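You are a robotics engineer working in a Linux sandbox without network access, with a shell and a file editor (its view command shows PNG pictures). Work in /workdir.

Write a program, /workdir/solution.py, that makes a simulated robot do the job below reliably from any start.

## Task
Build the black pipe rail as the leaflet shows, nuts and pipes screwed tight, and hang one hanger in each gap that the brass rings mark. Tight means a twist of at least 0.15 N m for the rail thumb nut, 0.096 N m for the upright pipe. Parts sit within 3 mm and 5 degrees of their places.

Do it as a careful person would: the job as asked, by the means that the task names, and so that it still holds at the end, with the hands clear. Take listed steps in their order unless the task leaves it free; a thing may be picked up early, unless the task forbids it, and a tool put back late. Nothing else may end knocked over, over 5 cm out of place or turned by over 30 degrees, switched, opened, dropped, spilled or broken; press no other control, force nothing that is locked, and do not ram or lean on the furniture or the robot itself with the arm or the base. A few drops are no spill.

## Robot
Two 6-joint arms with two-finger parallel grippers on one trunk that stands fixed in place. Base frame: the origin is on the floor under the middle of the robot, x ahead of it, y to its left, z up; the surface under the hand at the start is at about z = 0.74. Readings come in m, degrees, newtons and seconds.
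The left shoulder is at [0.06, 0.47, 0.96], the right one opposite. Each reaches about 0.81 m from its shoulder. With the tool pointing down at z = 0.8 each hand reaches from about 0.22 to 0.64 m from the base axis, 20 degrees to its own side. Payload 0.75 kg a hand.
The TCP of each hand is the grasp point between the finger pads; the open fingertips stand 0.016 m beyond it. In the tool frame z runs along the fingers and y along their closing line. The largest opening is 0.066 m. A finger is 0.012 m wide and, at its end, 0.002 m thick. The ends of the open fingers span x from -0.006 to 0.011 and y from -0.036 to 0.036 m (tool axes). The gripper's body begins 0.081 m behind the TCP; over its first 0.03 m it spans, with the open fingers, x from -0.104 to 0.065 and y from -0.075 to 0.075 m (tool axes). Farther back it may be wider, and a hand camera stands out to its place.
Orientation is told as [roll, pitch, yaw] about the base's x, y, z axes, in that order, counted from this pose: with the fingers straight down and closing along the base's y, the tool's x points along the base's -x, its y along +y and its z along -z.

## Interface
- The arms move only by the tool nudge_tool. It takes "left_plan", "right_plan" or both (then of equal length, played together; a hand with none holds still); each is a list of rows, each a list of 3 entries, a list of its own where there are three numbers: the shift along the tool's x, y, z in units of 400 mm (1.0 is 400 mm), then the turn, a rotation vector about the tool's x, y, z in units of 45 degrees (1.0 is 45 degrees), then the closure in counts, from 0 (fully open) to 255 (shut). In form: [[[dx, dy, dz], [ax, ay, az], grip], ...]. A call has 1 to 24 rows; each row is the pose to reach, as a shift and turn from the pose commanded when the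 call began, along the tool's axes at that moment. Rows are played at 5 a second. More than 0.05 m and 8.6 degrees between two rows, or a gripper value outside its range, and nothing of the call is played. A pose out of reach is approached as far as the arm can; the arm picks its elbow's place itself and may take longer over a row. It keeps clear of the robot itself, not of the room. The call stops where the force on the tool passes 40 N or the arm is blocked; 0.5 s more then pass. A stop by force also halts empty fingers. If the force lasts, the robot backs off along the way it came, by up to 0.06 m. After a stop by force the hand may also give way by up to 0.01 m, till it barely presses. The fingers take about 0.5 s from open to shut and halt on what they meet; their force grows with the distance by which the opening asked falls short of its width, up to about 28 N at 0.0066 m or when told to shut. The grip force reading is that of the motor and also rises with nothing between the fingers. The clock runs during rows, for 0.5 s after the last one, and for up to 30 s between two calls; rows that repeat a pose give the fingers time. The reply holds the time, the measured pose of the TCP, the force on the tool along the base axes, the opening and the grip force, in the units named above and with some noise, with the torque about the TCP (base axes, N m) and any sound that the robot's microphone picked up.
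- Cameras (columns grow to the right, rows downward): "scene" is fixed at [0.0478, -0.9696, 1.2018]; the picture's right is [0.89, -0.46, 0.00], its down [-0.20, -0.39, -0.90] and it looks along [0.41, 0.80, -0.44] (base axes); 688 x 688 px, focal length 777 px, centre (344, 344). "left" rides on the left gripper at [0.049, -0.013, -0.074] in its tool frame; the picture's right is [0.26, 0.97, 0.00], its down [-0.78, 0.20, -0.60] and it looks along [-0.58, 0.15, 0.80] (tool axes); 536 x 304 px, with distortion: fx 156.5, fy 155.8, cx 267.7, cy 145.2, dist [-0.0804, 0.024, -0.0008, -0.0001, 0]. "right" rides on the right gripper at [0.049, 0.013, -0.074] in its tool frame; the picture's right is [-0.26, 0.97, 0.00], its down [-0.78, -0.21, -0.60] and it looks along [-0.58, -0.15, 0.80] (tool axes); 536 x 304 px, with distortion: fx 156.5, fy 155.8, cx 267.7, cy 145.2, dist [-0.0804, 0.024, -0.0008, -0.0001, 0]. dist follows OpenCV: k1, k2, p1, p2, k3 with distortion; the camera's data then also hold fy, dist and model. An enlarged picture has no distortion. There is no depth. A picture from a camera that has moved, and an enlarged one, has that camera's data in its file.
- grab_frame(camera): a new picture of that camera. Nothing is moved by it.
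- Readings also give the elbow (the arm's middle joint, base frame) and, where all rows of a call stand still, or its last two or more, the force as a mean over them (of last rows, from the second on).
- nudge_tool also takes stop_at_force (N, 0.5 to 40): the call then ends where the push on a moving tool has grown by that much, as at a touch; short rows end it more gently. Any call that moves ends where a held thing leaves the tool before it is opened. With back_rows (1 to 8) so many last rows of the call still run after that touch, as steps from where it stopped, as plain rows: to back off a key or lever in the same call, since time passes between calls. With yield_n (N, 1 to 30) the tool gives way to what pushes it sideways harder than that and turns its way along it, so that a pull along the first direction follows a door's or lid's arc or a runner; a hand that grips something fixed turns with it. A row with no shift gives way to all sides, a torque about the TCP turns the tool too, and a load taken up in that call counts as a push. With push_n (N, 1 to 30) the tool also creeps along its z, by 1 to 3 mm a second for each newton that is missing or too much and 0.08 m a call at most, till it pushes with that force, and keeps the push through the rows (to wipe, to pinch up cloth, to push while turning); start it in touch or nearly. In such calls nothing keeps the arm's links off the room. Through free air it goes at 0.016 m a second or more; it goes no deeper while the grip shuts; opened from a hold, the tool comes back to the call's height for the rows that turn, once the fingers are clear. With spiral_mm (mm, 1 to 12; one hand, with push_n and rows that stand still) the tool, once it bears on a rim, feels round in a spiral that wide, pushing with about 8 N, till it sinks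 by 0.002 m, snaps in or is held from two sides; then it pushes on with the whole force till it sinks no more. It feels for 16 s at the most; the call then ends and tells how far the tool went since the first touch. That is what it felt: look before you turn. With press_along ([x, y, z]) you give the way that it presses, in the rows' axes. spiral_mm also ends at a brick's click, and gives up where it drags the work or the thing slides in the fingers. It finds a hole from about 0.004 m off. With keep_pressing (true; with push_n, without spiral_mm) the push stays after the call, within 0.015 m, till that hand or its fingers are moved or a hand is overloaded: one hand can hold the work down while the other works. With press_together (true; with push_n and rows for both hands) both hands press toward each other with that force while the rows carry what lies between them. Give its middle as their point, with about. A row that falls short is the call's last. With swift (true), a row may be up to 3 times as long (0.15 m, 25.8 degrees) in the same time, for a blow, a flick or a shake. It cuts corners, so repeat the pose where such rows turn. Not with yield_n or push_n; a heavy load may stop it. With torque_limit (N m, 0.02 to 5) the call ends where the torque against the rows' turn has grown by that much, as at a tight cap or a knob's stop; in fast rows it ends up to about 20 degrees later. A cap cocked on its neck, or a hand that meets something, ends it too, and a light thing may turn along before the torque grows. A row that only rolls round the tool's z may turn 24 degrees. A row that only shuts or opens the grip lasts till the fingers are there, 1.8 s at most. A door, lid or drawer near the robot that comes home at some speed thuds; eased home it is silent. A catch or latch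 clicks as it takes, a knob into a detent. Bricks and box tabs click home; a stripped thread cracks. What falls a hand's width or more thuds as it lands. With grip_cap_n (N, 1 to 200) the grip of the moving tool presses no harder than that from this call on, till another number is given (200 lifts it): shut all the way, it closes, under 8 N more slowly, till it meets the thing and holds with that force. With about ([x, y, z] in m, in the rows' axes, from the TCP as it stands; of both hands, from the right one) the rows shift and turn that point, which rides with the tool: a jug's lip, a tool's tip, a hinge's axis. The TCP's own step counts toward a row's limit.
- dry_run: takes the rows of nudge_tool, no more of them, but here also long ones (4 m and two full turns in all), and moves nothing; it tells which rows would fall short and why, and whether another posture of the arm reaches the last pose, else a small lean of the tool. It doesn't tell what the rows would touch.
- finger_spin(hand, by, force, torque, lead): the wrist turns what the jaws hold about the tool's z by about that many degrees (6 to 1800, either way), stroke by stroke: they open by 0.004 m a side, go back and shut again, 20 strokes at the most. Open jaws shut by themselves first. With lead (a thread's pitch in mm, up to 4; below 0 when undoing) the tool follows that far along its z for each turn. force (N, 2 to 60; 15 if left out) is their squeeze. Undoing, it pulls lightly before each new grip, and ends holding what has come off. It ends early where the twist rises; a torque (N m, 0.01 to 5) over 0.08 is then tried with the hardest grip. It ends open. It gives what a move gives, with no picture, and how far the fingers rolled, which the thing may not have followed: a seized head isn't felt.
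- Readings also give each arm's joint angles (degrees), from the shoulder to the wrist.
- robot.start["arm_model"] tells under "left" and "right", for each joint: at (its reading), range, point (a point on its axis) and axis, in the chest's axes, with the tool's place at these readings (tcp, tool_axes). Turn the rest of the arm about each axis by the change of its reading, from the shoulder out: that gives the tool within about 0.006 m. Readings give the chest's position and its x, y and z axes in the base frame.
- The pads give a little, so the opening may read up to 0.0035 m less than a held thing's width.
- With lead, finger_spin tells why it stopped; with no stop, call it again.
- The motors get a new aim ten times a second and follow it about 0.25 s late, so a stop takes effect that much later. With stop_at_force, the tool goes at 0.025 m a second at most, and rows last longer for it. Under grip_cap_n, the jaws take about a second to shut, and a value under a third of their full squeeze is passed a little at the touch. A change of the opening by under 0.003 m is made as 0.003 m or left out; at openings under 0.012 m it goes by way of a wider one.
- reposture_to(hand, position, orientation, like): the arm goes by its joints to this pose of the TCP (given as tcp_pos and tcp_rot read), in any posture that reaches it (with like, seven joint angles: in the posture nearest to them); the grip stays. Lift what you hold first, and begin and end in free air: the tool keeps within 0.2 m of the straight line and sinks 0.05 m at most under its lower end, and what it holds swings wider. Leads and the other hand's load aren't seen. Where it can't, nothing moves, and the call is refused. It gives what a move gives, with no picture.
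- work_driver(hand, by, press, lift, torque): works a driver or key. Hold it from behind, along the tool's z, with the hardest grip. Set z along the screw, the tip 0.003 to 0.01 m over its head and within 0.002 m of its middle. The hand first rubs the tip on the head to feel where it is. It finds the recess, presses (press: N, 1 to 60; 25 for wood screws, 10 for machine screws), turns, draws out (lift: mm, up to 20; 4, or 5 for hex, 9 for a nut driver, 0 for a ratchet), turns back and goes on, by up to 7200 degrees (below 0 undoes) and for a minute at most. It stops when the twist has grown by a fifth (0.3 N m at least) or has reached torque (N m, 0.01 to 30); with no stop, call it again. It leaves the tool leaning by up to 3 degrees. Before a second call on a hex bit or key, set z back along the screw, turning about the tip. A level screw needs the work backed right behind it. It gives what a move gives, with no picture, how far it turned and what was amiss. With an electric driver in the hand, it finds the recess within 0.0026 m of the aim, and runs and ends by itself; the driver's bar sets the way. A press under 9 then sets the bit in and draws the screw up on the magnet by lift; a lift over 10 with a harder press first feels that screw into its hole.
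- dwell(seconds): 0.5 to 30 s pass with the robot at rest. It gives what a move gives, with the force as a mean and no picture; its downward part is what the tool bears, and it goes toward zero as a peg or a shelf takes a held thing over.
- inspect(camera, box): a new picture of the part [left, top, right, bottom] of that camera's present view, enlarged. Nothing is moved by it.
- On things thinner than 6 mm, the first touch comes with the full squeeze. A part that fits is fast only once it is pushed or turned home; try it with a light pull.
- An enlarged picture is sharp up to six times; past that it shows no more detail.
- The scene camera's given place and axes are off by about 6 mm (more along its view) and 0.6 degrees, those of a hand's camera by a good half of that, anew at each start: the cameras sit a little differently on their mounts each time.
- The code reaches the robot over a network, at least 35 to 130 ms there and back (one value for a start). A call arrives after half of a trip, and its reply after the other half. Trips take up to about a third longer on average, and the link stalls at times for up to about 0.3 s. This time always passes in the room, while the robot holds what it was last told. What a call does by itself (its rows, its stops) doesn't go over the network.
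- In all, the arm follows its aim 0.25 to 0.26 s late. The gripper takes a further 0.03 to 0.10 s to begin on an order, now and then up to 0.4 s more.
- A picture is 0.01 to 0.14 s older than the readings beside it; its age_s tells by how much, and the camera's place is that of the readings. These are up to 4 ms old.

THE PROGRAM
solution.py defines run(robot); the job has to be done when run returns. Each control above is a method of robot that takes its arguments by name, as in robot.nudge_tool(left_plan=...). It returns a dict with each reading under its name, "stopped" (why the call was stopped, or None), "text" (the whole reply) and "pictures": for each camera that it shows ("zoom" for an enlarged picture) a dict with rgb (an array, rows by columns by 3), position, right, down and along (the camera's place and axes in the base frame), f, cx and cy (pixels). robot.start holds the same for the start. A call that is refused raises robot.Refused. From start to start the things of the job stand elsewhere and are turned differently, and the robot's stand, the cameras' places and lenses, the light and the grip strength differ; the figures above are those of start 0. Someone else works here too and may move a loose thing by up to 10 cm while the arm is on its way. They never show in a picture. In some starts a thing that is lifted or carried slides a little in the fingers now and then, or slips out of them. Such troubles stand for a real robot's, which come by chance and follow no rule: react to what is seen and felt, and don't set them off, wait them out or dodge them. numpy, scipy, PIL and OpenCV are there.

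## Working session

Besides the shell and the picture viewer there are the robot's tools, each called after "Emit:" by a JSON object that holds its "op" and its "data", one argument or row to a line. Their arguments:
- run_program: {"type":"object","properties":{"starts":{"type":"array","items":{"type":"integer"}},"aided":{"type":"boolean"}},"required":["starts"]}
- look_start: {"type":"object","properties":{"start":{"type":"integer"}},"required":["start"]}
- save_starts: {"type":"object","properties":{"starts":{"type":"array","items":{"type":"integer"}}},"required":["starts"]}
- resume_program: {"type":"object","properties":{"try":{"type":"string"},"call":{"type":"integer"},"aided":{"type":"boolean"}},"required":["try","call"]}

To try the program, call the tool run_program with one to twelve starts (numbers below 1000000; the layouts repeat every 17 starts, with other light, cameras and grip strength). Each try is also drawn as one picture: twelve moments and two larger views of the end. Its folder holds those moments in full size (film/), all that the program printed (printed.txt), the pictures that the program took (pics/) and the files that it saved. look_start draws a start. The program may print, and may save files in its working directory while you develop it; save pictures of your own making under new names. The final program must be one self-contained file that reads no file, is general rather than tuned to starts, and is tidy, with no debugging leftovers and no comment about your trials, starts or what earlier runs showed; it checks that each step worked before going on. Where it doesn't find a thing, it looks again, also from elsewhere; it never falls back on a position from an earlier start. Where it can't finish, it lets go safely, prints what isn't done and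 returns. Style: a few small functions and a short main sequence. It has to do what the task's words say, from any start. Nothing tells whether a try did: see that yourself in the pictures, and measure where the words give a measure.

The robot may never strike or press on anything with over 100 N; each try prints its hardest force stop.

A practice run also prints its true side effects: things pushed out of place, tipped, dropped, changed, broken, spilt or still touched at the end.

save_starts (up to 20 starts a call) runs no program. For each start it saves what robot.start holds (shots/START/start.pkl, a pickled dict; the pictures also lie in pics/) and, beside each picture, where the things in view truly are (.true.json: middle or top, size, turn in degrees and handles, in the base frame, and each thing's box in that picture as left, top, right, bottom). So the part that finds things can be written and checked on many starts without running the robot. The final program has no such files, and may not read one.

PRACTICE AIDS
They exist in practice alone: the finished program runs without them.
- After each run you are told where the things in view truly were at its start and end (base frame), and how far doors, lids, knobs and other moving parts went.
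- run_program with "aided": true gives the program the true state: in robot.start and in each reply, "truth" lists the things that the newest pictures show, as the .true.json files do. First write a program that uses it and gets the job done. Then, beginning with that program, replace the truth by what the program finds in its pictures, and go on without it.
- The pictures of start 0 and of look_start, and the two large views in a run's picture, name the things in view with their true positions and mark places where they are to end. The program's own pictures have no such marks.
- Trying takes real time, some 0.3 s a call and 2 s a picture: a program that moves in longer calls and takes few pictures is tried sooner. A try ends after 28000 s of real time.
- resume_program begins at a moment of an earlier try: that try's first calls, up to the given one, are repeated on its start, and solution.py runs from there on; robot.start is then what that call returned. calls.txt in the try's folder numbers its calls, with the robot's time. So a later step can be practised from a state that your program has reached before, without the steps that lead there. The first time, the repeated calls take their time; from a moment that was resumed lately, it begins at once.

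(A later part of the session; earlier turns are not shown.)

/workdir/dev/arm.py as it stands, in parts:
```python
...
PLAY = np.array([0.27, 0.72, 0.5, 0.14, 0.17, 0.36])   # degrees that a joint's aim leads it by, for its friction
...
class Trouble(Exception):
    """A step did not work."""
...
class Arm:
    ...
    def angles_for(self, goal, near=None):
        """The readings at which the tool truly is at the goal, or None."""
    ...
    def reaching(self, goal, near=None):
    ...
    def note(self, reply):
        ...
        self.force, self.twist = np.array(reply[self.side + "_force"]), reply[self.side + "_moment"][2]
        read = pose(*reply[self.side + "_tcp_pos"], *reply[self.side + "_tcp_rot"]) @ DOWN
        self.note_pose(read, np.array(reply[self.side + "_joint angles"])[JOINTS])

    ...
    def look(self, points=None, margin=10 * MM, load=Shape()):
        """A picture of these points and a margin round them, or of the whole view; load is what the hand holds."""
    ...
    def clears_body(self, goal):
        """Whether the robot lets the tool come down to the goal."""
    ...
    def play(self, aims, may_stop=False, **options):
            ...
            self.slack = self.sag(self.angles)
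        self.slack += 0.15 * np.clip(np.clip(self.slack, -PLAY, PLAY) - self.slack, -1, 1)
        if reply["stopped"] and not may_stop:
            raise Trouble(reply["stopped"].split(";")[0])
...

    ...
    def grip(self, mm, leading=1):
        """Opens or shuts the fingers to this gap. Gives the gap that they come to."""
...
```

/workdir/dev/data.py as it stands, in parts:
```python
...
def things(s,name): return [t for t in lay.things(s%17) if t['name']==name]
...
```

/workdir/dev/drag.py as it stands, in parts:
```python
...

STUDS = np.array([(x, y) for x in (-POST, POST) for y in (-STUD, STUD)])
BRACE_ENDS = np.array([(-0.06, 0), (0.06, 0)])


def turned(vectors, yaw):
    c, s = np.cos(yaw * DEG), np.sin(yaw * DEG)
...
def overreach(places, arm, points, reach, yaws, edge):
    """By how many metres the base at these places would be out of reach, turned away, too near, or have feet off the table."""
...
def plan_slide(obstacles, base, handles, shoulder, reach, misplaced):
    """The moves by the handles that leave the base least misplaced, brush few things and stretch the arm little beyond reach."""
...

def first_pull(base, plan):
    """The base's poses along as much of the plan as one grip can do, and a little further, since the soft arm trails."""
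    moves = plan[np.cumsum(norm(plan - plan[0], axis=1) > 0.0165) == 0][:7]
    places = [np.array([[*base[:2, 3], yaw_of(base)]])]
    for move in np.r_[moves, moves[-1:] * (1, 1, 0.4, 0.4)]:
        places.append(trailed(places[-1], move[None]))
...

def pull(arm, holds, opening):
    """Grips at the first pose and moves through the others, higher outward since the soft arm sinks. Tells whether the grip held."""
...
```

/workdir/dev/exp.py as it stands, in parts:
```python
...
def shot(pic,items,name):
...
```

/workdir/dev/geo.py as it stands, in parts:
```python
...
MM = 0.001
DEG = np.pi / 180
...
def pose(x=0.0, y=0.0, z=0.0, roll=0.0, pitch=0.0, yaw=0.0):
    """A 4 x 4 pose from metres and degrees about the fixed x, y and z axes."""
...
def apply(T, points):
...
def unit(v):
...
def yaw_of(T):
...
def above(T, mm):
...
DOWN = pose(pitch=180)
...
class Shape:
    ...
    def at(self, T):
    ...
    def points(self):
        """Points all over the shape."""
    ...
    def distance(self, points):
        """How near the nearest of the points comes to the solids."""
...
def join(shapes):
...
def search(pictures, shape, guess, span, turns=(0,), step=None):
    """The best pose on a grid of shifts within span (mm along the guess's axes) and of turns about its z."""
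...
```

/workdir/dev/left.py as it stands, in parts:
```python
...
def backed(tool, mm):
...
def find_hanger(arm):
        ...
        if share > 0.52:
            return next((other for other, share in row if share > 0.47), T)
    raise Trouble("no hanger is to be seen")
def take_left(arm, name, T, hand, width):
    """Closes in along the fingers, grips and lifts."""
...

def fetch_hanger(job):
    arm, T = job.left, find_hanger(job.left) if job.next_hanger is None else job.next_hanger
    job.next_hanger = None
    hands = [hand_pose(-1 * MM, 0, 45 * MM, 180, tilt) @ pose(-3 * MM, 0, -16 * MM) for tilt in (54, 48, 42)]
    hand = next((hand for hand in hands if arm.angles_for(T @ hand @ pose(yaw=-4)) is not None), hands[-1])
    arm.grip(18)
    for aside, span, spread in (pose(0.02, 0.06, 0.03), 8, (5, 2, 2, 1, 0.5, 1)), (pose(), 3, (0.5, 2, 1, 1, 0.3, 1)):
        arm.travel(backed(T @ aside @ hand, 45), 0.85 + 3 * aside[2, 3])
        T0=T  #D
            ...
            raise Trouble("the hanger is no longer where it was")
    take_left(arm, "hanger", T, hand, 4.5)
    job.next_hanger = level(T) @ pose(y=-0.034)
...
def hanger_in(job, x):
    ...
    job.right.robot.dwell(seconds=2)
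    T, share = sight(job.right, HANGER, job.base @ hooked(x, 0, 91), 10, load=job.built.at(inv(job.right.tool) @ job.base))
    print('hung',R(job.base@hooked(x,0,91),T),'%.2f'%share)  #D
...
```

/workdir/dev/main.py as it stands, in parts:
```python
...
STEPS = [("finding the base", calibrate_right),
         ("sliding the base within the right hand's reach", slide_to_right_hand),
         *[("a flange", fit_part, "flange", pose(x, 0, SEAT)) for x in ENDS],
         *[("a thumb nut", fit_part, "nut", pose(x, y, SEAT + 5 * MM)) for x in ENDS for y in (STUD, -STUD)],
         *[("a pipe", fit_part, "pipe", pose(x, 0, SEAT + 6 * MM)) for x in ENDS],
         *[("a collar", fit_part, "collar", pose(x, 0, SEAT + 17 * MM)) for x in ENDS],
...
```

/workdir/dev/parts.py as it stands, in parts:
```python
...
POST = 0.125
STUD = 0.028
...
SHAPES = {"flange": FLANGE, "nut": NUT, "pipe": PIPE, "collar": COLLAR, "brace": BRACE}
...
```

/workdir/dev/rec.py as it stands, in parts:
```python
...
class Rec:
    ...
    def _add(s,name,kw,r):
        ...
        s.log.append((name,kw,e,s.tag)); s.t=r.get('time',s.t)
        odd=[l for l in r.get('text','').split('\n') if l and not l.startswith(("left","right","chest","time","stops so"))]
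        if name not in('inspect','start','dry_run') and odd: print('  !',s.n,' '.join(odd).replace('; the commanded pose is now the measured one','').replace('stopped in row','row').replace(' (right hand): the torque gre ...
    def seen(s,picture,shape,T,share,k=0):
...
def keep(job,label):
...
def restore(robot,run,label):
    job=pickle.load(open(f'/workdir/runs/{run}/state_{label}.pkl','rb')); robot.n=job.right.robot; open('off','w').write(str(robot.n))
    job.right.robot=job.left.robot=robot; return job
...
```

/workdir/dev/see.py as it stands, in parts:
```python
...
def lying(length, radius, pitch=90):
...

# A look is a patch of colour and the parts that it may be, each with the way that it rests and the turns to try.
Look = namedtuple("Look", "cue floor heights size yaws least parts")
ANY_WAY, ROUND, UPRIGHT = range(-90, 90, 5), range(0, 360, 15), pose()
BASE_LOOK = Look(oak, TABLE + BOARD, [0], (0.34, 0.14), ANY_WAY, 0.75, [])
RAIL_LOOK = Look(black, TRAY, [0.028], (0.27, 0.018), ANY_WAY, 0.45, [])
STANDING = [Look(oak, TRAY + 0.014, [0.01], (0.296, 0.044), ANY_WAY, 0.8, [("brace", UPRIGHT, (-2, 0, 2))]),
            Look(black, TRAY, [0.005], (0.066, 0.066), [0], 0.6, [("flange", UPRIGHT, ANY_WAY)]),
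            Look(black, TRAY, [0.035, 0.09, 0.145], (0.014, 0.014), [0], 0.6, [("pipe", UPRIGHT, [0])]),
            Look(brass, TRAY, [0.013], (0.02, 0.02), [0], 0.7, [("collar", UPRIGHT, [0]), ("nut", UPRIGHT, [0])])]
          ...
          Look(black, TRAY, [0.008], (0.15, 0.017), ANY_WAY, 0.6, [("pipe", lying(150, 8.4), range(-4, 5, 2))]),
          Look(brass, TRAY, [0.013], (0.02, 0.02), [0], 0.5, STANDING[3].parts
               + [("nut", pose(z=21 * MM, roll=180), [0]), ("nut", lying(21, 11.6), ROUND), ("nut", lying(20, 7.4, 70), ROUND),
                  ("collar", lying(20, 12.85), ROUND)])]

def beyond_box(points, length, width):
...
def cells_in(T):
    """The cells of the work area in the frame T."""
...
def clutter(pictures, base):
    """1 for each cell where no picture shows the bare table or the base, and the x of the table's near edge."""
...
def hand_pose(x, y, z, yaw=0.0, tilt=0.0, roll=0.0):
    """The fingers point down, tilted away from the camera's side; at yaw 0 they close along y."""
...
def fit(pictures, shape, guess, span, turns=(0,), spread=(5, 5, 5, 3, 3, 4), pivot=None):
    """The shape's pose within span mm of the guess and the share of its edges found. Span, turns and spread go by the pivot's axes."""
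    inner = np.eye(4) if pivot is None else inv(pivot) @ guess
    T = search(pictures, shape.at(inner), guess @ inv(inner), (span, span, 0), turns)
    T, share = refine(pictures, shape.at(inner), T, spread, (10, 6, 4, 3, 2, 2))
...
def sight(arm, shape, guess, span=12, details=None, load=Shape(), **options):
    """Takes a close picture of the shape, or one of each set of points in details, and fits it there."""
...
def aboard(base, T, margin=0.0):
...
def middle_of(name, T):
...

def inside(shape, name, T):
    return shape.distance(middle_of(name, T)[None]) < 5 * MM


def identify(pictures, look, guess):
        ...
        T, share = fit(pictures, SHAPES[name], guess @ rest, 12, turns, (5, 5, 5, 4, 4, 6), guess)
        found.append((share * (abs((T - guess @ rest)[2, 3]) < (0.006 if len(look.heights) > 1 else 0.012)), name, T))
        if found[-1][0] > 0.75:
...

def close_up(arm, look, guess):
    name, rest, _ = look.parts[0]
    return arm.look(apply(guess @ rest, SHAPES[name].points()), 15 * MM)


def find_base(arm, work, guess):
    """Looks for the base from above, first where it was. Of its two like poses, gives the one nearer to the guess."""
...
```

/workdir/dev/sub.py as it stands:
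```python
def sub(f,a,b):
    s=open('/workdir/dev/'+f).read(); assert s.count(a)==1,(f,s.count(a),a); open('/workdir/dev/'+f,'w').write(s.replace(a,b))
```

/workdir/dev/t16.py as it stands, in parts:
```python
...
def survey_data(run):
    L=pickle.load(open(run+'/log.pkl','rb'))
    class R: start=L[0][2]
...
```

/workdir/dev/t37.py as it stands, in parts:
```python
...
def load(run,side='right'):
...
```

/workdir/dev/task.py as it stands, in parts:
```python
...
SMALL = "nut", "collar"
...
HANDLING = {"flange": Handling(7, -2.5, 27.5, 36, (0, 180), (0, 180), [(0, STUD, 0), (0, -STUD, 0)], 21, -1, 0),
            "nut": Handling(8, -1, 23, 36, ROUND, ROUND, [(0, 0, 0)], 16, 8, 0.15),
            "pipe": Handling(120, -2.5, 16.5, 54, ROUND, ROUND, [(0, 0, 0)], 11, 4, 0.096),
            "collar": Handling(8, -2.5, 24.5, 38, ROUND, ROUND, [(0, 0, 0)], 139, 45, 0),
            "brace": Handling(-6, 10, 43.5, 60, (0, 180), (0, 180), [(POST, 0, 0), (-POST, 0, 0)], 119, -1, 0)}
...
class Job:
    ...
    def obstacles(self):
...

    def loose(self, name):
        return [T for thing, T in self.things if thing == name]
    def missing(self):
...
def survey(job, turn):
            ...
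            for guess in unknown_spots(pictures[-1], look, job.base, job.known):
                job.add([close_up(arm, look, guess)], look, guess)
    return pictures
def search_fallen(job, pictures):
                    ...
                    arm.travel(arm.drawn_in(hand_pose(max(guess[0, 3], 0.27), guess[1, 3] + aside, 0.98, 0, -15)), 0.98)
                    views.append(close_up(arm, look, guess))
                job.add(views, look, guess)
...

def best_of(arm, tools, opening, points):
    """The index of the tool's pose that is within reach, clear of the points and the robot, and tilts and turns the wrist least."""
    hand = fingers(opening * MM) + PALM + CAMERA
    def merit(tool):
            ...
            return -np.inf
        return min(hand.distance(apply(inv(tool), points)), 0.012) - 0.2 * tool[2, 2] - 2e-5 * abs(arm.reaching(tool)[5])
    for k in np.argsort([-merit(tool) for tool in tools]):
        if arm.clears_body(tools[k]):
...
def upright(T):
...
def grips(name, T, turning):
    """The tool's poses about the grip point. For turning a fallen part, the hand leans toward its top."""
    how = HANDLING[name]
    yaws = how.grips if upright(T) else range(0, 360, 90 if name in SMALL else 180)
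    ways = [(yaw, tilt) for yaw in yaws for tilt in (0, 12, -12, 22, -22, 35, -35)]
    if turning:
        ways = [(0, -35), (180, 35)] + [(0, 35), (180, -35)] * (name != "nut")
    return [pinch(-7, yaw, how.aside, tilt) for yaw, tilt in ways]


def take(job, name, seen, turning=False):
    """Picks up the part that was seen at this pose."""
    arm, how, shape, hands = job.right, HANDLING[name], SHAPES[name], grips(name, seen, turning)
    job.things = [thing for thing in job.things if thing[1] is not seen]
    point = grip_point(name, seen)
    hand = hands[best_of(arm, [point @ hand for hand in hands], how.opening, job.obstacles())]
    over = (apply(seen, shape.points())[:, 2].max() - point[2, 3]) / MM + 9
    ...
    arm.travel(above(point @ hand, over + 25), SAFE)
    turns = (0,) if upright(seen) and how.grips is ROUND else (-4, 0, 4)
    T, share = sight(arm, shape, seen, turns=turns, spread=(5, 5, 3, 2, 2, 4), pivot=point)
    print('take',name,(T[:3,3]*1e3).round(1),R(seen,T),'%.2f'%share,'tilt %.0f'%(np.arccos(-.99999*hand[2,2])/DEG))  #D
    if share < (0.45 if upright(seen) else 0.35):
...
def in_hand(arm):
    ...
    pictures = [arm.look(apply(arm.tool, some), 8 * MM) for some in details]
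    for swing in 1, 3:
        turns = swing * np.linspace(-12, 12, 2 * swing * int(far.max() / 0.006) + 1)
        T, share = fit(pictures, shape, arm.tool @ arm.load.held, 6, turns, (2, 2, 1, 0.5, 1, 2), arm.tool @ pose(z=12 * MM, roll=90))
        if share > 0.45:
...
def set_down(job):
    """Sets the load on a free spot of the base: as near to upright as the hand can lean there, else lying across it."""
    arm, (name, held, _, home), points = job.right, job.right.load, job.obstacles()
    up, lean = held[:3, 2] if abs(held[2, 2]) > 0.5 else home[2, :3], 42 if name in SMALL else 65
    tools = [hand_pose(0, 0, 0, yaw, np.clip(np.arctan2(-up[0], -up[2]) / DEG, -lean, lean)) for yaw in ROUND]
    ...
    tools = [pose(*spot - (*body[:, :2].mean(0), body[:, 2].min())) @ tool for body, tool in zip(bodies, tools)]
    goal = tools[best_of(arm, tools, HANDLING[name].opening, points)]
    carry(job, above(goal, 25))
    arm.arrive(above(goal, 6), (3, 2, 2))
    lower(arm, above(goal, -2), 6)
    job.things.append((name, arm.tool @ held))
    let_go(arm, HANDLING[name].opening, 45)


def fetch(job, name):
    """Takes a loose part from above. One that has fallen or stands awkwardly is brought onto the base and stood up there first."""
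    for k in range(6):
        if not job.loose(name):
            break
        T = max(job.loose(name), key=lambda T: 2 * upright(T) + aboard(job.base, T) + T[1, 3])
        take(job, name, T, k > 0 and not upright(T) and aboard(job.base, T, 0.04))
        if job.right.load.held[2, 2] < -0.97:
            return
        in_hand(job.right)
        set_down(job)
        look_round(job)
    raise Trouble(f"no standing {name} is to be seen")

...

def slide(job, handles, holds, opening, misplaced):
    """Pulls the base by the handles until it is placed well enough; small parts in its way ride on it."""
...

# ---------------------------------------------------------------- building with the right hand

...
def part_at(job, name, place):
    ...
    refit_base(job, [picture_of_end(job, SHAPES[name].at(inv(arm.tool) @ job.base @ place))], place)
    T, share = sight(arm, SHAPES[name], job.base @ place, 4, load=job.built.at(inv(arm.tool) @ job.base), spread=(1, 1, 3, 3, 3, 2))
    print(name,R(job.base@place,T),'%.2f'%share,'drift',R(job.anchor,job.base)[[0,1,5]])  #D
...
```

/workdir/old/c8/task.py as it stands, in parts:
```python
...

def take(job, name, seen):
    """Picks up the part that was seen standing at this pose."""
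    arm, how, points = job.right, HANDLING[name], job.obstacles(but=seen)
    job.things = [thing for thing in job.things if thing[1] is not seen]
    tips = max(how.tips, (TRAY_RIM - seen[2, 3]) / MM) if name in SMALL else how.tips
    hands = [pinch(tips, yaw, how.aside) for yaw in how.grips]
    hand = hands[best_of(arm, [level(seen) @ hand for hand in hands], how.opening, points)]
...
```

```bash
cd /workdir; mkdir -p old/c10 && cp dev/{geo,parts,arm,see,drag,task,left,main,go}.py old/c10/; cd dev; python - <<'E'
from sub import sub
# arm: resync when a row fell short
sub('arm.py','''        self.slack += 0.15 * np.clip(np.clip(self.slack, -PLAY, PLAY) - self.slack, -1, 1)
''','''        excess = self.slack - np.clip(self.slack, -PLAY, PLAY)
        self.slack -= excess if "out of reach" in reply["text"] else 0.15 * np.clip(excess, -1, 1)
''')
sub('rec.py','''if l and not l.startswith(("left","right","chest","time","stops so"))]''','''if l and ('out of reach' in l or not l.startswith(("left","right","chest","time","stops so")))]''')
sub('rec.py',".replace('stopped in row','row')",".replace('stopped in row','row').replace(' hand out of reach, approached as far as the arm can',' SHORT')")
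# looks
sub('see.py','''# A look is a patch of colour and the parts that it may be, each with the way that it rests and the turns to try.
Look = namedtuple("Look", "cue floor heights size yaws least parts")''','''# A look is a patch of colour and the parts that it may be, each with the way that it rests and the turns to try.
# A part counts as found with the least share of its edges, if it comes out no further than play off the floor.
Look = namedtuple("Look", "cue floor heights size yaws least parts play", defaults=[[], 0.012])''')
sub('see.py','ANY_WAY, 0.75, [])','ANY_WAY, 0.75)')
sub('see.py','ANY_WAY, 0.45, [])','ANY_WAY, 0.45)')
sub('see.py','''[("pipe", UPRIGHT, [0])]),''','''[("pipe", UPRIGHT, [0])], 0.006),''')
sub('see.py','''[0], 0.5, STANDING[3].parts''','''[0], 0.44, STANDING[3].parts''')
sub('see.py','''("collar", lying(20, 12.85), ROUND)])]''','''("collar", lying(20, 12.85), ROUND)], 0.007)]''')
sub('see.py','''< (0.006 if len(look.heights) > 1 else 0.012))''','''< look.play)''')
sub('see.py','''    T = search(pictures, shape.at(inner), guess @ inv(inner), (span, span, 0), turns)''','''    T = search(pictures, shape.at(inner), guess @ inv(inner), span * np.array([1, 1, 0]), turns)''')
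sub('see.py','''def inside(shape, name, T):
    return shape.distance(middle_of(name, T)[None]) < 5 * MM
''','''def inside(shape, name, T):
    return shape.distance(apply(T, [(0, 0, SHAPES[name].points()[:, 2].max() / 2)])) < 4 * MM
''')
sub('see.py','''def close_up(arm, look, guess):
    name, rest, _ = look.parts[0]
    return arm.look(apply(guess @ rest, SHAPES[name].points()), 15 * MM)


''','')
sub('task.py','''    def loose(self, name):''','''    def screen(self):
        """What is built, in the right tool's frame."""
        return self.built.at(inv(self.right.tool) @ self.base)

    def close_up(self, look, guess):
        name, rest, _ = look.parts[0]
        return self.right.look(apply(guess @ rest, SHAPES[name].points()), 15 * MM, self.screen())

    def loose(self, name):''')
sub('task.py','job.add([close_up(arm, look, guess)], look, guess)','job.add([job.close_up(look, guess)], look, guess)')
sub('task.py','views.append(close_up(arm, look, guess))','views.append(job.close_up(look, guess))')
sub('task.py','load=job.built.at(inv(arm.tool) @ job.base)','load=job.screen()')
sub('left.py','load=job.built.at(inv(job.right.tool) @ job.base)','load=job.screen()')
sub('task.py','''def best_of(arm, tools, opening, points):
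    """The index of the tool's pose that is within reach, clear of the points and the robot, and tilts and turns the wrist least."""''','''def best_of(arm, tools, opening, points, favour=0):
    """The index of the tool's pose that is within reach, clear of the points and the robot, and tilts and turns the wrist least."""''')
sub('task.py','''        return min(hand.distance(apply(inv(tool), points)), 0.012) - 0.2 * tool[2, 2] - 2e-5 * abs(arm.reaching(tool)[5])
    for k in np.argsort([-merit(tool) for tool in tools]):''','''        wrist = abs(arm.reaching(tool)[5])
        return min(hand.distance(apply(inv(tool), points)), 0.012) - 0.2 * tool[2, 2] - 2e-5 * wrist - 0.01 * (wrist > 165)
    for k in np.argsort(-np.array([merit(tool) for tool in tools]) - favour):''')
sub('task.py','''    """The tool's poses about the grip point. For turning a fallen part, the hand leans toward its top."""
    how = HANDLING[name]
    yaws = how.grips if upright(T) else range(0, 360, 90 if name in SMALL else 180)
    ways = [(yaw, tilt) for yaw in yaws for tilt in (0, 12, -12, 22, -22, 35, -35)]
    if turning:
        ways = [(0, -35), (180, 35)] + [(0, 35), (180, -35)] * (name != "nut")
    return [pinch(-7, yaw, how.aside, tilt) for yaw, tilt in ways]
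''','''    """The tool's poses about the grip point, and how much each is favoured. For turning a part, the hand leans toward its top."""
    how, lies = HANDLING[name], abs(T[2, 2]) < 0.7
    yaws = how.grips if upright(T) or name in SMALL else (0, 180)
    ways = [(yaw, tilt, -0.006 * lies * abs(np.sin(2 * yaw * DEG))) for yaw in yaws for tilt in (0, 12, -12, 22, -22, 35, -35)]
    if turning:
        for yaw in ROUND if not lies else [0] if name == "nut" else [0, 180]:
            ways += [(yaw, -35, 0.046), (yaw + 180, 35, 0.046)]
    return [pinch(-7, yaw, how.aside, tilt) for yaw, tilt, _ in ways], [favour for _, _, favour in ways]
''')
sub('task.py','''def take(job, name, seen, turning=False):
    """Picks up the part that was seen at this pose."""
    arm, how, shape, hands = job.right, HANDLING[name], SHAPES[name], grips(name, seen, turning)
    job.things = [thing for thing in job.things if thing[1] is not seen]
    point = grip_point(name, seen)
    hand = hands[best_of(arm, [point @ hand for hand in hands], how.opening, job.obstacles())]''','''def take(job, name, seen):
    """Picks up the part that was seen at this pose."""
    arm, how, shape, point = job.right, HANDLING[name], SHAPES[name], grip_point(name, seen)
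    job.things = [thing for thing in job.things if thing[1] is not seen]
    hands, favour = grips(name, seen, not upright(seen) and aboard(job.base, seen))
    hand = hands[best_of(arm, [point @ hand for hand in hands], how.opening, job.obstacles(), favour)]''')
sub('task.py','''    turns = (0,) if upright(seen) and how.grips is ROUND else (-4, 0, 4)
    T, share = sight(arm, shape, seen, turns=turns, spread=(5, 5, 3, 2, 2, 4), pivot=point)
    print('take',name,(T[:3,3]*1e3).round(1),R(seen,T),'%.2f'%share,'tilt %.0f'%(np.arccos(-.99999*hand[2,2])/DEG))  #D''','''    turns = (0,) if abs(seen[2, 2]) > 0.7 and how.grips is ROUND else (-4, 0, 4)
    T, share = sight(arm, shape, seen, load=job.screen(), turns=turns, spread=(5, 5, 3, 2, 2, 4), pivot=point)
    print('take',name,(T[:3,3]*1e3).round(1),R(seen,T),'%.2f'%share,'tilt %.0f'%(np.arccos(-.99999*hand[2,2])/DEG),'' if upright(T) else 'yaw %.0f'%yaw_of(hand@DOWN))  #D''')
sub('task.py','''    for swing in 1, 3:
        turns = swing * np.linspace(-12, 12, 2 * swing * int(far.max() / 0.006) + 1)
        T, share = fit(pictures, shape, arm.tool @ arm.load.held, 6, turns, (2, 2, 1, 0.5, 1, 2), arm.tool @ pose(z=12 * MM, roll=90))''','''    span, pads = (5, 24 if arm.load.name == "pipe" else 7, 0), arm.tool @ pose(z=12 * MM, roll=90)
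    for swing in 1, 3:
        turns = swing * np.linspace(-12, 12, 2 * swing * int(far.max() / 0.006) + 1)
        T, share = fit(pictures, shape, arm.tool @ arm.load.held, span, turns, (2, 2, 1, 0.5, 1, 2), pads)''')
sub('task.py','''    arm, (name, held, _, home), points = job.right, job.right.load, job.obstacles()
''','''    in_hand(job.right)
    arm, (name, held, _, home), points = job.right, job.right.load, job.obstacles()
''')
sub('task.py','''    goal = tools[best_of(arm, tools, HANDLING[name].opening, points)]
''','''    inward = [0.01 * (tool @ held)[:2, 2] @ unit(arm.pivots[0, :2] - spot[:2]) for tool in tools]
    goal = tools[best_of(arm, tools, HANDLING[name].opening, points, inward)]
''')
sub('task.py','''    job.things.append((name, arm.tool @ held))
    let_go(arm, HANDLING[name].opening, 45)
''','''    let_go(arm, HANDLING[name].opening, 45)
    look_round(job)
''')
sub('task.py','''    for k in range(6):
        if not job.loose(name):
            break
        T = max(job.loose(name), key=lambda T: 2 * upright(T) + aboard(job.base, T) + T[1, 3])
        take(job, name, T, k > 0 and not upright(T) and aboard(job.base, T, 0.04))
        if job.right.load.held[2, 2] < -0.97:
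            return
        in_hand(job.right)
        set_down(job)
        look_round(job)
''','''    for _ in range(6):
        if not job.loose(name):
            break
        take(job, name, max(job.loose(name), key=lambda T: 2 * upright(T) + aboard(job.base, T) + T[1, 3]))
        if job.right.load.held[2, 2] < -0.97:
            return
        set_down(job)
''')
s=open('task.py').read()
a=s.index('def slide(job'); b=s.index('# ---------------------------------------------------------------- building with')
s=s[:a]+'''def hindrances(job):
    """The clutter, in which small parts count little: they can ride on the base."""
    job.clutter[beyond_box(cells_in(job.base), 0.34, 0.14) < 0] = 0
    cells = job.clutter.copy()
    for name, T in job.things:
        if name in SMALL:
            cells[norm(cells_in(T), axis=-1) < 0.02] *= 0.1
    return cells


def in_the_way(job, path):
    """The small parts that the base would meet along the path, or that would roll off it."""
    return [(name, T) for name, T in job.things
            if name in SMALL and not (upright(T) and aboard(job.base, T)) and any(aboard(base, T, 0.025) for base in path)]


def slide(job, handles, misplaced):
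    """Pulls the base by the handles until it is placed well enough."""
    arm, reach = job.right, 0.58
    for _ in range(20):
        plan = plan_slide(hindrances(job), job.base, handles.points, arm.pivots[0, :2], reach, misplaced)
        print('base',job.base[:2,3].round(3),round(yaw_of(job.base)),'off %.3f'%misplaced(np.array([[*job.base[:2,3],yaw_of(job.base)]]))[0],'plan',''.join(str(norm(handles.points-m[:2],axis=1).argmin()) for m in plan))  #D
        if not len(plan):
            return
        path = first_pull(job.base, plan, handles.trail)
        if in_the_way(job, path):
            take(job, *max(in_the_way(job, path), key=lambda thing: aboard(job.base, thing[1])))
            set_down(job)
            continue
        if not pull(arm, handles.holds(arm, path, plan[0, :2]), handles.opening):
            reach = max(reach - 0.015, 0.535)
        before, job.base = job.base, find_base(arm, job.built, path[-1])
        job.things = [(name, job.base @ inv(before) @ T if aboard(before, T) else T) for name, T in job.things]
    raise Trouble("the base does not come to its place")


def slide_to_right_hand(job):
    slide(job, STUDS, lambda places: overreach(places, job.right, [(POST, 0), (-POST, 0)], 0.545, (-3, 22), job.edge))
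    job.base = job.anchor = job.base @ pose(yaw=180 * (job.base[0, 0] < 0))


def slide_to_left_hand(job):
    wrists = [(0.081, 0.174), (-0.081, 0.174)]
    look_round(job)
    slide(job, BRACE_ENDS, lambda places: overreach(places, job.left, wrists, 0.565, (8, 25), job.edge))


'''+s[b:]
open('task.py','w').write(s)
sub('drag.py','''STUDS = np.array([(x, y) for x in (-POST, POST) for y in (-STUD, STUD)])
BRACE_ENDS = np.array([(-0.06, 0), (0.06, 0)])


''','')
sub('drag.py','''def first_pull(base, plan):
    """The base's poses along as much of the plan as one grip can do, and a little further, since the soft arm trails."""''','''def first_pull(base, plan, trail):
    """The base's poses along as much of the plan as one grip can do, and further by the share of a move that the soft arm trails."""''')
sub('drag.py','(1, 1, 0.4, 0.4)','(1, 1, trail, trail)')
sub('drag.py','''def pull(arm, holds''','''Handles = namedtuple("Handles", "points holds opening trail")
STUDS = Handles(np.array([(x, y) for x in (-POST, POST) for y in (-STUD, STUD)]), stud_holds, 26, 0.4)
BRACE_ENDS = Handles(np.array([(-0.06, 0), (0.06, 0)]), brace_holds, 60, 1.0)


def pull(arm, holds''')
sub('left.py','if share > 0.47), T)','if share > 0.56), T)')
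sub('left.py','''def fetch_hanger(job):''','''def hanger_grip(arm, T):
    """The tool's pose on the hanger at T, and the twist of both that keeps the hand off the robot's body."""
    for lean in 0, 6, 12:
        for tilt in 54, 48, 42:
            tips = hand_pose(-1 * MM, 0, 45 * MM, 180, tilt)
            hand, twist = tips @ pose(-3 * MM, 0, -16 * MM), tips @ pose(roll=lean) @ inv(tips)
            tool = pose(-5 * MM) @ T @ twist @ hand
            if all(arm.angles_for(above(tool, mm) @ pose(yaw=-4)) is not None for mm in (-3, 40)) and arm.clears_body(tool):
                print('  grip',tilt,lean) if lean or tilt<54 else 0  #D
                return hand, twist
    raise Trouble("the left hand does not get to the hanger")


def fetch_hanger(job):''')
sub('left.py','''    hands = [hand_pose(-1 * MM, 0, 45 * MM, 180, tilt) @ pose(-3 * MM, 0, -16 * MM) for tilt in (54, 48, 42)]
    hand = next((hand for hand in hands if arm.angles_for(T @ hand @ pose(yaw=-4)) is not None), hands[-1])
''','''    hand, twist = hanger_grip(arm, T)
''')
sub('left.py','backed(T @ aside @ hand, 45)','backed(T @ aside @ twist @ hand, 45)')
sub('left.py','take_left(arm, "hanger", T, hand, 4.5)','take_left(arm, "hanger", T @ twist, hand, 4.5)')
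E
head -12 drag.py; sed -n 1,94p geo.py; ls ../runs/054_start176/pics | head -5;  ls ../runs/054_start176/pics | wc -l
```

```text
from see import *

# ---------------------------------------------------------------- planning how to slide the base; a place is its x, y and yaw

def turned(vectors, yaw):
    c, s = np.cos(yaw * DEG), np.sin(yaw * DEG)
    return np.stack([vectors[..., 0] * c - vectors[..., 1] * s, vectors[..., 0] * s + vectors[..., 1] * c], -1)


def overreach(places, arm, points, reach, yaws, edge):
    """By how many metres the base at these places would be out of reach, turned away, too near, or have feet off the table."""
    yaw = (places[:, 2] + 90) % 180 - 90
from collections import Counter, namedtuple

import cv2
import numpy as np
from numpy.linalg import inv, norm
from scipy.spatial import ConvexHull
from scipy.spatial.distance import cdist
from scipy.spatial.transform import Rotation

MM = 0.001
DEG = np.pi / 180


# ---------------------------------------------------------------- poses

def pose(x=0.0, y=0.0, z=0.0, roll=0.0, pitch=0.0, yaw=0.0):
    """A 4 x 4 pose from metres and degrees about the fixed x, y and z axes."""
    T = np.eye(4)
    T[:3, :3] = Rotation.from_euler("xyz", [roll, pitch, yaw], degrees=True).as_matrix()
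    T[:3, 3] = x, y, z
    return T


def from_vector(v):
    """A pose from a shift and a rotation vector."""
    T = np.eye(4)
    T[:3, :3] = cv2.Rodrigues(np.array(v[3:], float))[0]
    T[:3, 3] = v[:3]
    return T


def to_vector(T):
    return np.r_[T[:3, 3], Rotation.from_matrix(T[:3, :3]).as_rotvec()]


def apply(T, points):
    return np.asarray(points) @ T[:3, :3].T + T[:3, 3]


def unit(v):
    return v / (norm(v, axis=-1, keepdims=True) + 1e-12)


def yaw_of(T):
    return np.arctan2(T[1, 0], T[0, 0]) / DEG


def level(T):
    return pose(*T[:3, 3], yaw=yaw_of(T))


def above(T, mm):
    return pose(z=mm * MM) @ T


DOWN = pose(pitch=180)


# ---------------------------------------------------------------- shapes

class Shape:
    """Edges, rods whose outline depends on the eye, and convex solids that hide things.

    An edge is a point, its tangent and, if it shows only against the background, the normals of its two faces."""

    def __init__(self, edges=(), rods=(), solids=()):
        self.edges = np.reshape(edges, (-1, 4, 3))
        self.rods = list(rods)
        self.solids = list(solids)

    def __add__(self, other):
        return Shape(np.r_[self.edges, other.edges], self.rods + other.rods, self.solids + other.solids)

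    def at(self, T):
        edges = self.edges @ T[:3, :3].T + np.outer([1, 0, 0, 0], T[:3, 3])
        return Shape(edges, [(apply(T, axis), r) for axis, r in self.rods], [planes @ inv(T) for planes in self.solids])

    def outline(self, eye):
        """All edge points and tangents for an eye, hidden ones included."""
        edges = [self.edges[((eye - self.edges[:, :1]) * self.edges[:, 2:]).sum(2).prod(1) <= 0, :2]]
        for axis, r in self.rods:
            along = unit(axis[-1] - axis[0])
            out = eye - axis[0] - (eye - axis[0]) @ along * along
            c = min(r / norm(out), 1.0)
            for side in (1, -1):
                rim = r * (c * unit(out) + side * np.sqrt(1 - c * c) * np.cross(along, unit(out)))
                edges.append(np.stack([axis + rim, np.broadcast_to(along, axis.shape)], 1))
        edges = np.concatenate(edges)
        return edges[:, 0], edges[:, 1]

    def points(self):
        """Points all over the shape."""
        return self.outline(np.array([1.0, 1.0, 9.0]))[0]

000_left.json
000_left.png
000_right.json
000_right.png
000_scene.json
1484
```

```bash
cd /workdir/dev; ls ../runs/054_start176/pics | sed -n '400,404p'; cat > off.py <<'E'
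"""offline: pictures of a run by call number"""
import pickle,glob,json,cv2,numpy as np
from main import *
import rec
class Off:
    def __init__(s,run,state):
        s.d='/workdir/runs/'+run; s.L=pickle.load(open(s.d+'/log.pkl','rb')); s.job=pickle.load(open(f'{s.d}/state_{state}.pkl','rb'))
        s.z=sorted(glob.glob(s.d+'/pics/*zoom*.png'),key=lambda f:int(f.split('/')[-1].split('_')[0])); s.ins=[k for k,l in enumerate(s.L) if l[0]=='inspect']
    def pic(s,k,side='right',load=Shape()):
        arm=getattr(s.job,side); j=max(i for i in range(k) if side+'_tcp_pos' in s.L[i][2] and s.L[i][0]!='inspect'); arm.note(s.L[j][2]); arm.still=True
        f=s.z[s.ins.index(k)]; shot=json.load(open(f[:-4]+'.json')); shot['rgb']=cv2.imread(f)[...,::-1].copy()
        class R:
            def inspect(self,**kw): return {'pictures':{'zoom':shot}}
        arm.robot=R(); return arm.look(load=load)
E
cat > t42.py <<'E'
from off import *
import time
for run,state in [('054_start176','08'),('054_start188','07'),('054_start170','07'),('054_start184','07')]:
    o=Off(run,state); arm=o.job.right; print(run,len(o.z),len(o.ins))
    F=[l.split() for l in open(o.d+'/fits.txt')]
    ks=[int(a[0]) for a,b in zip(F,F[1:]) if a[1]=='52' and b[1]=='52' and a[2:]==b[2:] and int(b[0])==int(a[0])+1][:7]
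    for k in ks:
        P=[o.pic(k),o.pic(k+1)]
        held=inv(pinch(120,0,-2.5)); pads=arm.tool@pose(z=12*MM,roll=90); out=[]
        for span in (6,6,0),(5,24,0):
            t=time.time(); T,s=fit(P,PIPE,arm.tool@held,span,np.linspace(-12,12,2*int(.13/.006)+1),(2,2,1,.5,1,2),pads)
            out+=[R(arm.tool@held,T),round(s,2),round(time.time()-t,1)]
        print(k,*out)
E
python t42.py
```

```text
1387_zoom.png
1390_zoom.json
1390_zoom.png
1391_zoom.json
1391_zoom.png
054_start176 739 739
906 [ 3.1 -0.7  0.2 -0.3 -1.  -0. ] 0.87 0.4 [ 3.1 -0.7  0.2 -0.3 -1.  -0. ] 0.87 1.3
913 [ 3.3 -0.6  0.3 -0.3 -1.2 -0. ] 0.79 0.4 [ 3.3 -0.6  0.3 -0.3 -1.2 -0. ] 0.79 1.3
1014 [ 5.4  0.1 -7.9  0.  -2.  -0. ] 0.65 0.4 [  5.9   0.1 -22.3   0.   -1.8  -0. ] 0.85 1.4
1033 [-7.2  0.3 -2.8  0.2  0.1  0. ] 0.64 0.4 [-10.2   0.6  -9.7   0.3   1.9   0. ] 0.51 1.5
1039 [ 6.2  0.4 -4.6  0.3 -5.6  0. ] 0.46 0.3 [-10.9   1.7  -7.9   0.9   1.9  -0. ] 0.63 1.2Traceback (most recent call last):
  File "/workdir/dev/t42.py", line 8, in <module>
    P=[o.pic(k),o.pic(k+1)]
       ~~~~~^^^
  File "/workdir/dev/off.py", line 11, in pic
    f=s.z[s.ins.index(k)]; shot=json.load(open(f[:-4]+'.json')); shot['rgb']=cv2.imread(f)[...,::-1].copy()
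          ~~~~~~~~~~~^^^
ValueError: 1128 is not in list
```

```bash
cd /workdir/dev; python - <<'E'
from sub import sub
sub('task.py','''    span, pads = (5, 24 if arm.load.name == "pipe" else 7, 0), arm.tool @ pose(z=12 * MM, roll=90)
    for swing in 1, 3:
        turns = swing * np.linspace(-12, 12, 2 * swing * int(far.max() / 0.006) + 1)
        T, share = fit(pictures, shape, arm.tool @ arm.load.held, span, turns, (2, 2, 1, 0.5, 1, 2), pads)
        if share > 0.45:
            break
''','''    T, share, pads = None, -1, arm.tool @ pose(z=12 * MM, roll=90)
    for span, swing, enough in (6, 1, 0.75), ((5, 24, 0), 1, 0.45), (6, 3, 0):
        turns = swing * np.linspace(-12, 12, 2 * swing * int(far.max() / 0.006) + 1)
        found = fit(pictures, shape, arm.tool @ arm.load.held, span, turns, (2, 2, 1, 0.5, 1, 2), pads)
        T, share = found if found[1] > share + 0.08 else (T, share)
        if share > enough:
            break
''')
E
cat >> go.py <<'E'


def drops(robot,n=4):
    """dev: after the slide, drops small parts in awkward places and fetches them again"""
    import os,traceback; no=int(os.getcwd().split('start')[-1]); rng=np.random.default_rng(no); job=Job(robot); a=job.right
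    def tried(f,*args,tries=4):
        for k in range(tries):
            try:
                if k: recover(job,k>1)
                f(job,*args); return True
            except (Trouble,robot.Refused) as e: print('TROUBLE call',robot.n,repr(e),' < '.join(f.name for f in traceback.extract_tb(e.__traceback__)[:0:-1]))
    for i in range(4):
        print('>>',i)
        if not tried(*STEPS[i][1:]): print('FAILED',i); return
        keep(job,'%02d'%i)
    for i in range(n):
        name='collar' if i==2 else 'nut'
        if not tried(fetch,name): print('FAILED fetch'); return
        side=np.sign(apply(inv(job.base),(0.4,-0.6,0))[1]); spot=apply(job.base,(rng.uniform(-.09,.08),side*rng.uniform(.05,.115),0))
        yaw=rng.uniform(-60,60); tilt=rng.choice([-1,1])*rng.uniform(25,55); h=rng.uniform(.03,.07)
        G=hand_pose(*spot[:2],.775+h,yaw,tilt)
        if a.angles_for(G) is None or not a.clears_body(G): G=hand_pose(*spot[:2],.775+h,yaw,abs(tilt))
        try: carry(job,G)
        except Trouble as e: print(e)
        a.load=None; a.grip(40); print('>> DROP',i,name,(a.tool[:3,3]*1e3).round(),'base',job.base[:2,3].round(3)); recover(job,False)
        for k in range(3):
            fallen=[(m,T) for m,T in job.things if not upright(T)]
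            if not fallen and not job.missing(): break
            # only the dropped one counts as loose
            loose=job.loose
            def only(m): 
                L=Job.loose(job,m); F=[T for T in L if not upright(T)]
                return F or ([] if m in job.missing() else L)
            job.loose=only
            ok=tried(fetch,name); del job.loose
            if not ok: print('LOST',i); return
            print('STOOD',i,robot.n); set_down(job)
        keep(job,'d%d'%i)
    print('DONE')
E
cat > ../solution.py <<'E'
import sys; sys.path.insert(0,'/workdir/dev')
from go import *
@wrap
def run(robot):
    drops(robot,5)
E
python -c "import go"
```

```text
(no output)
```

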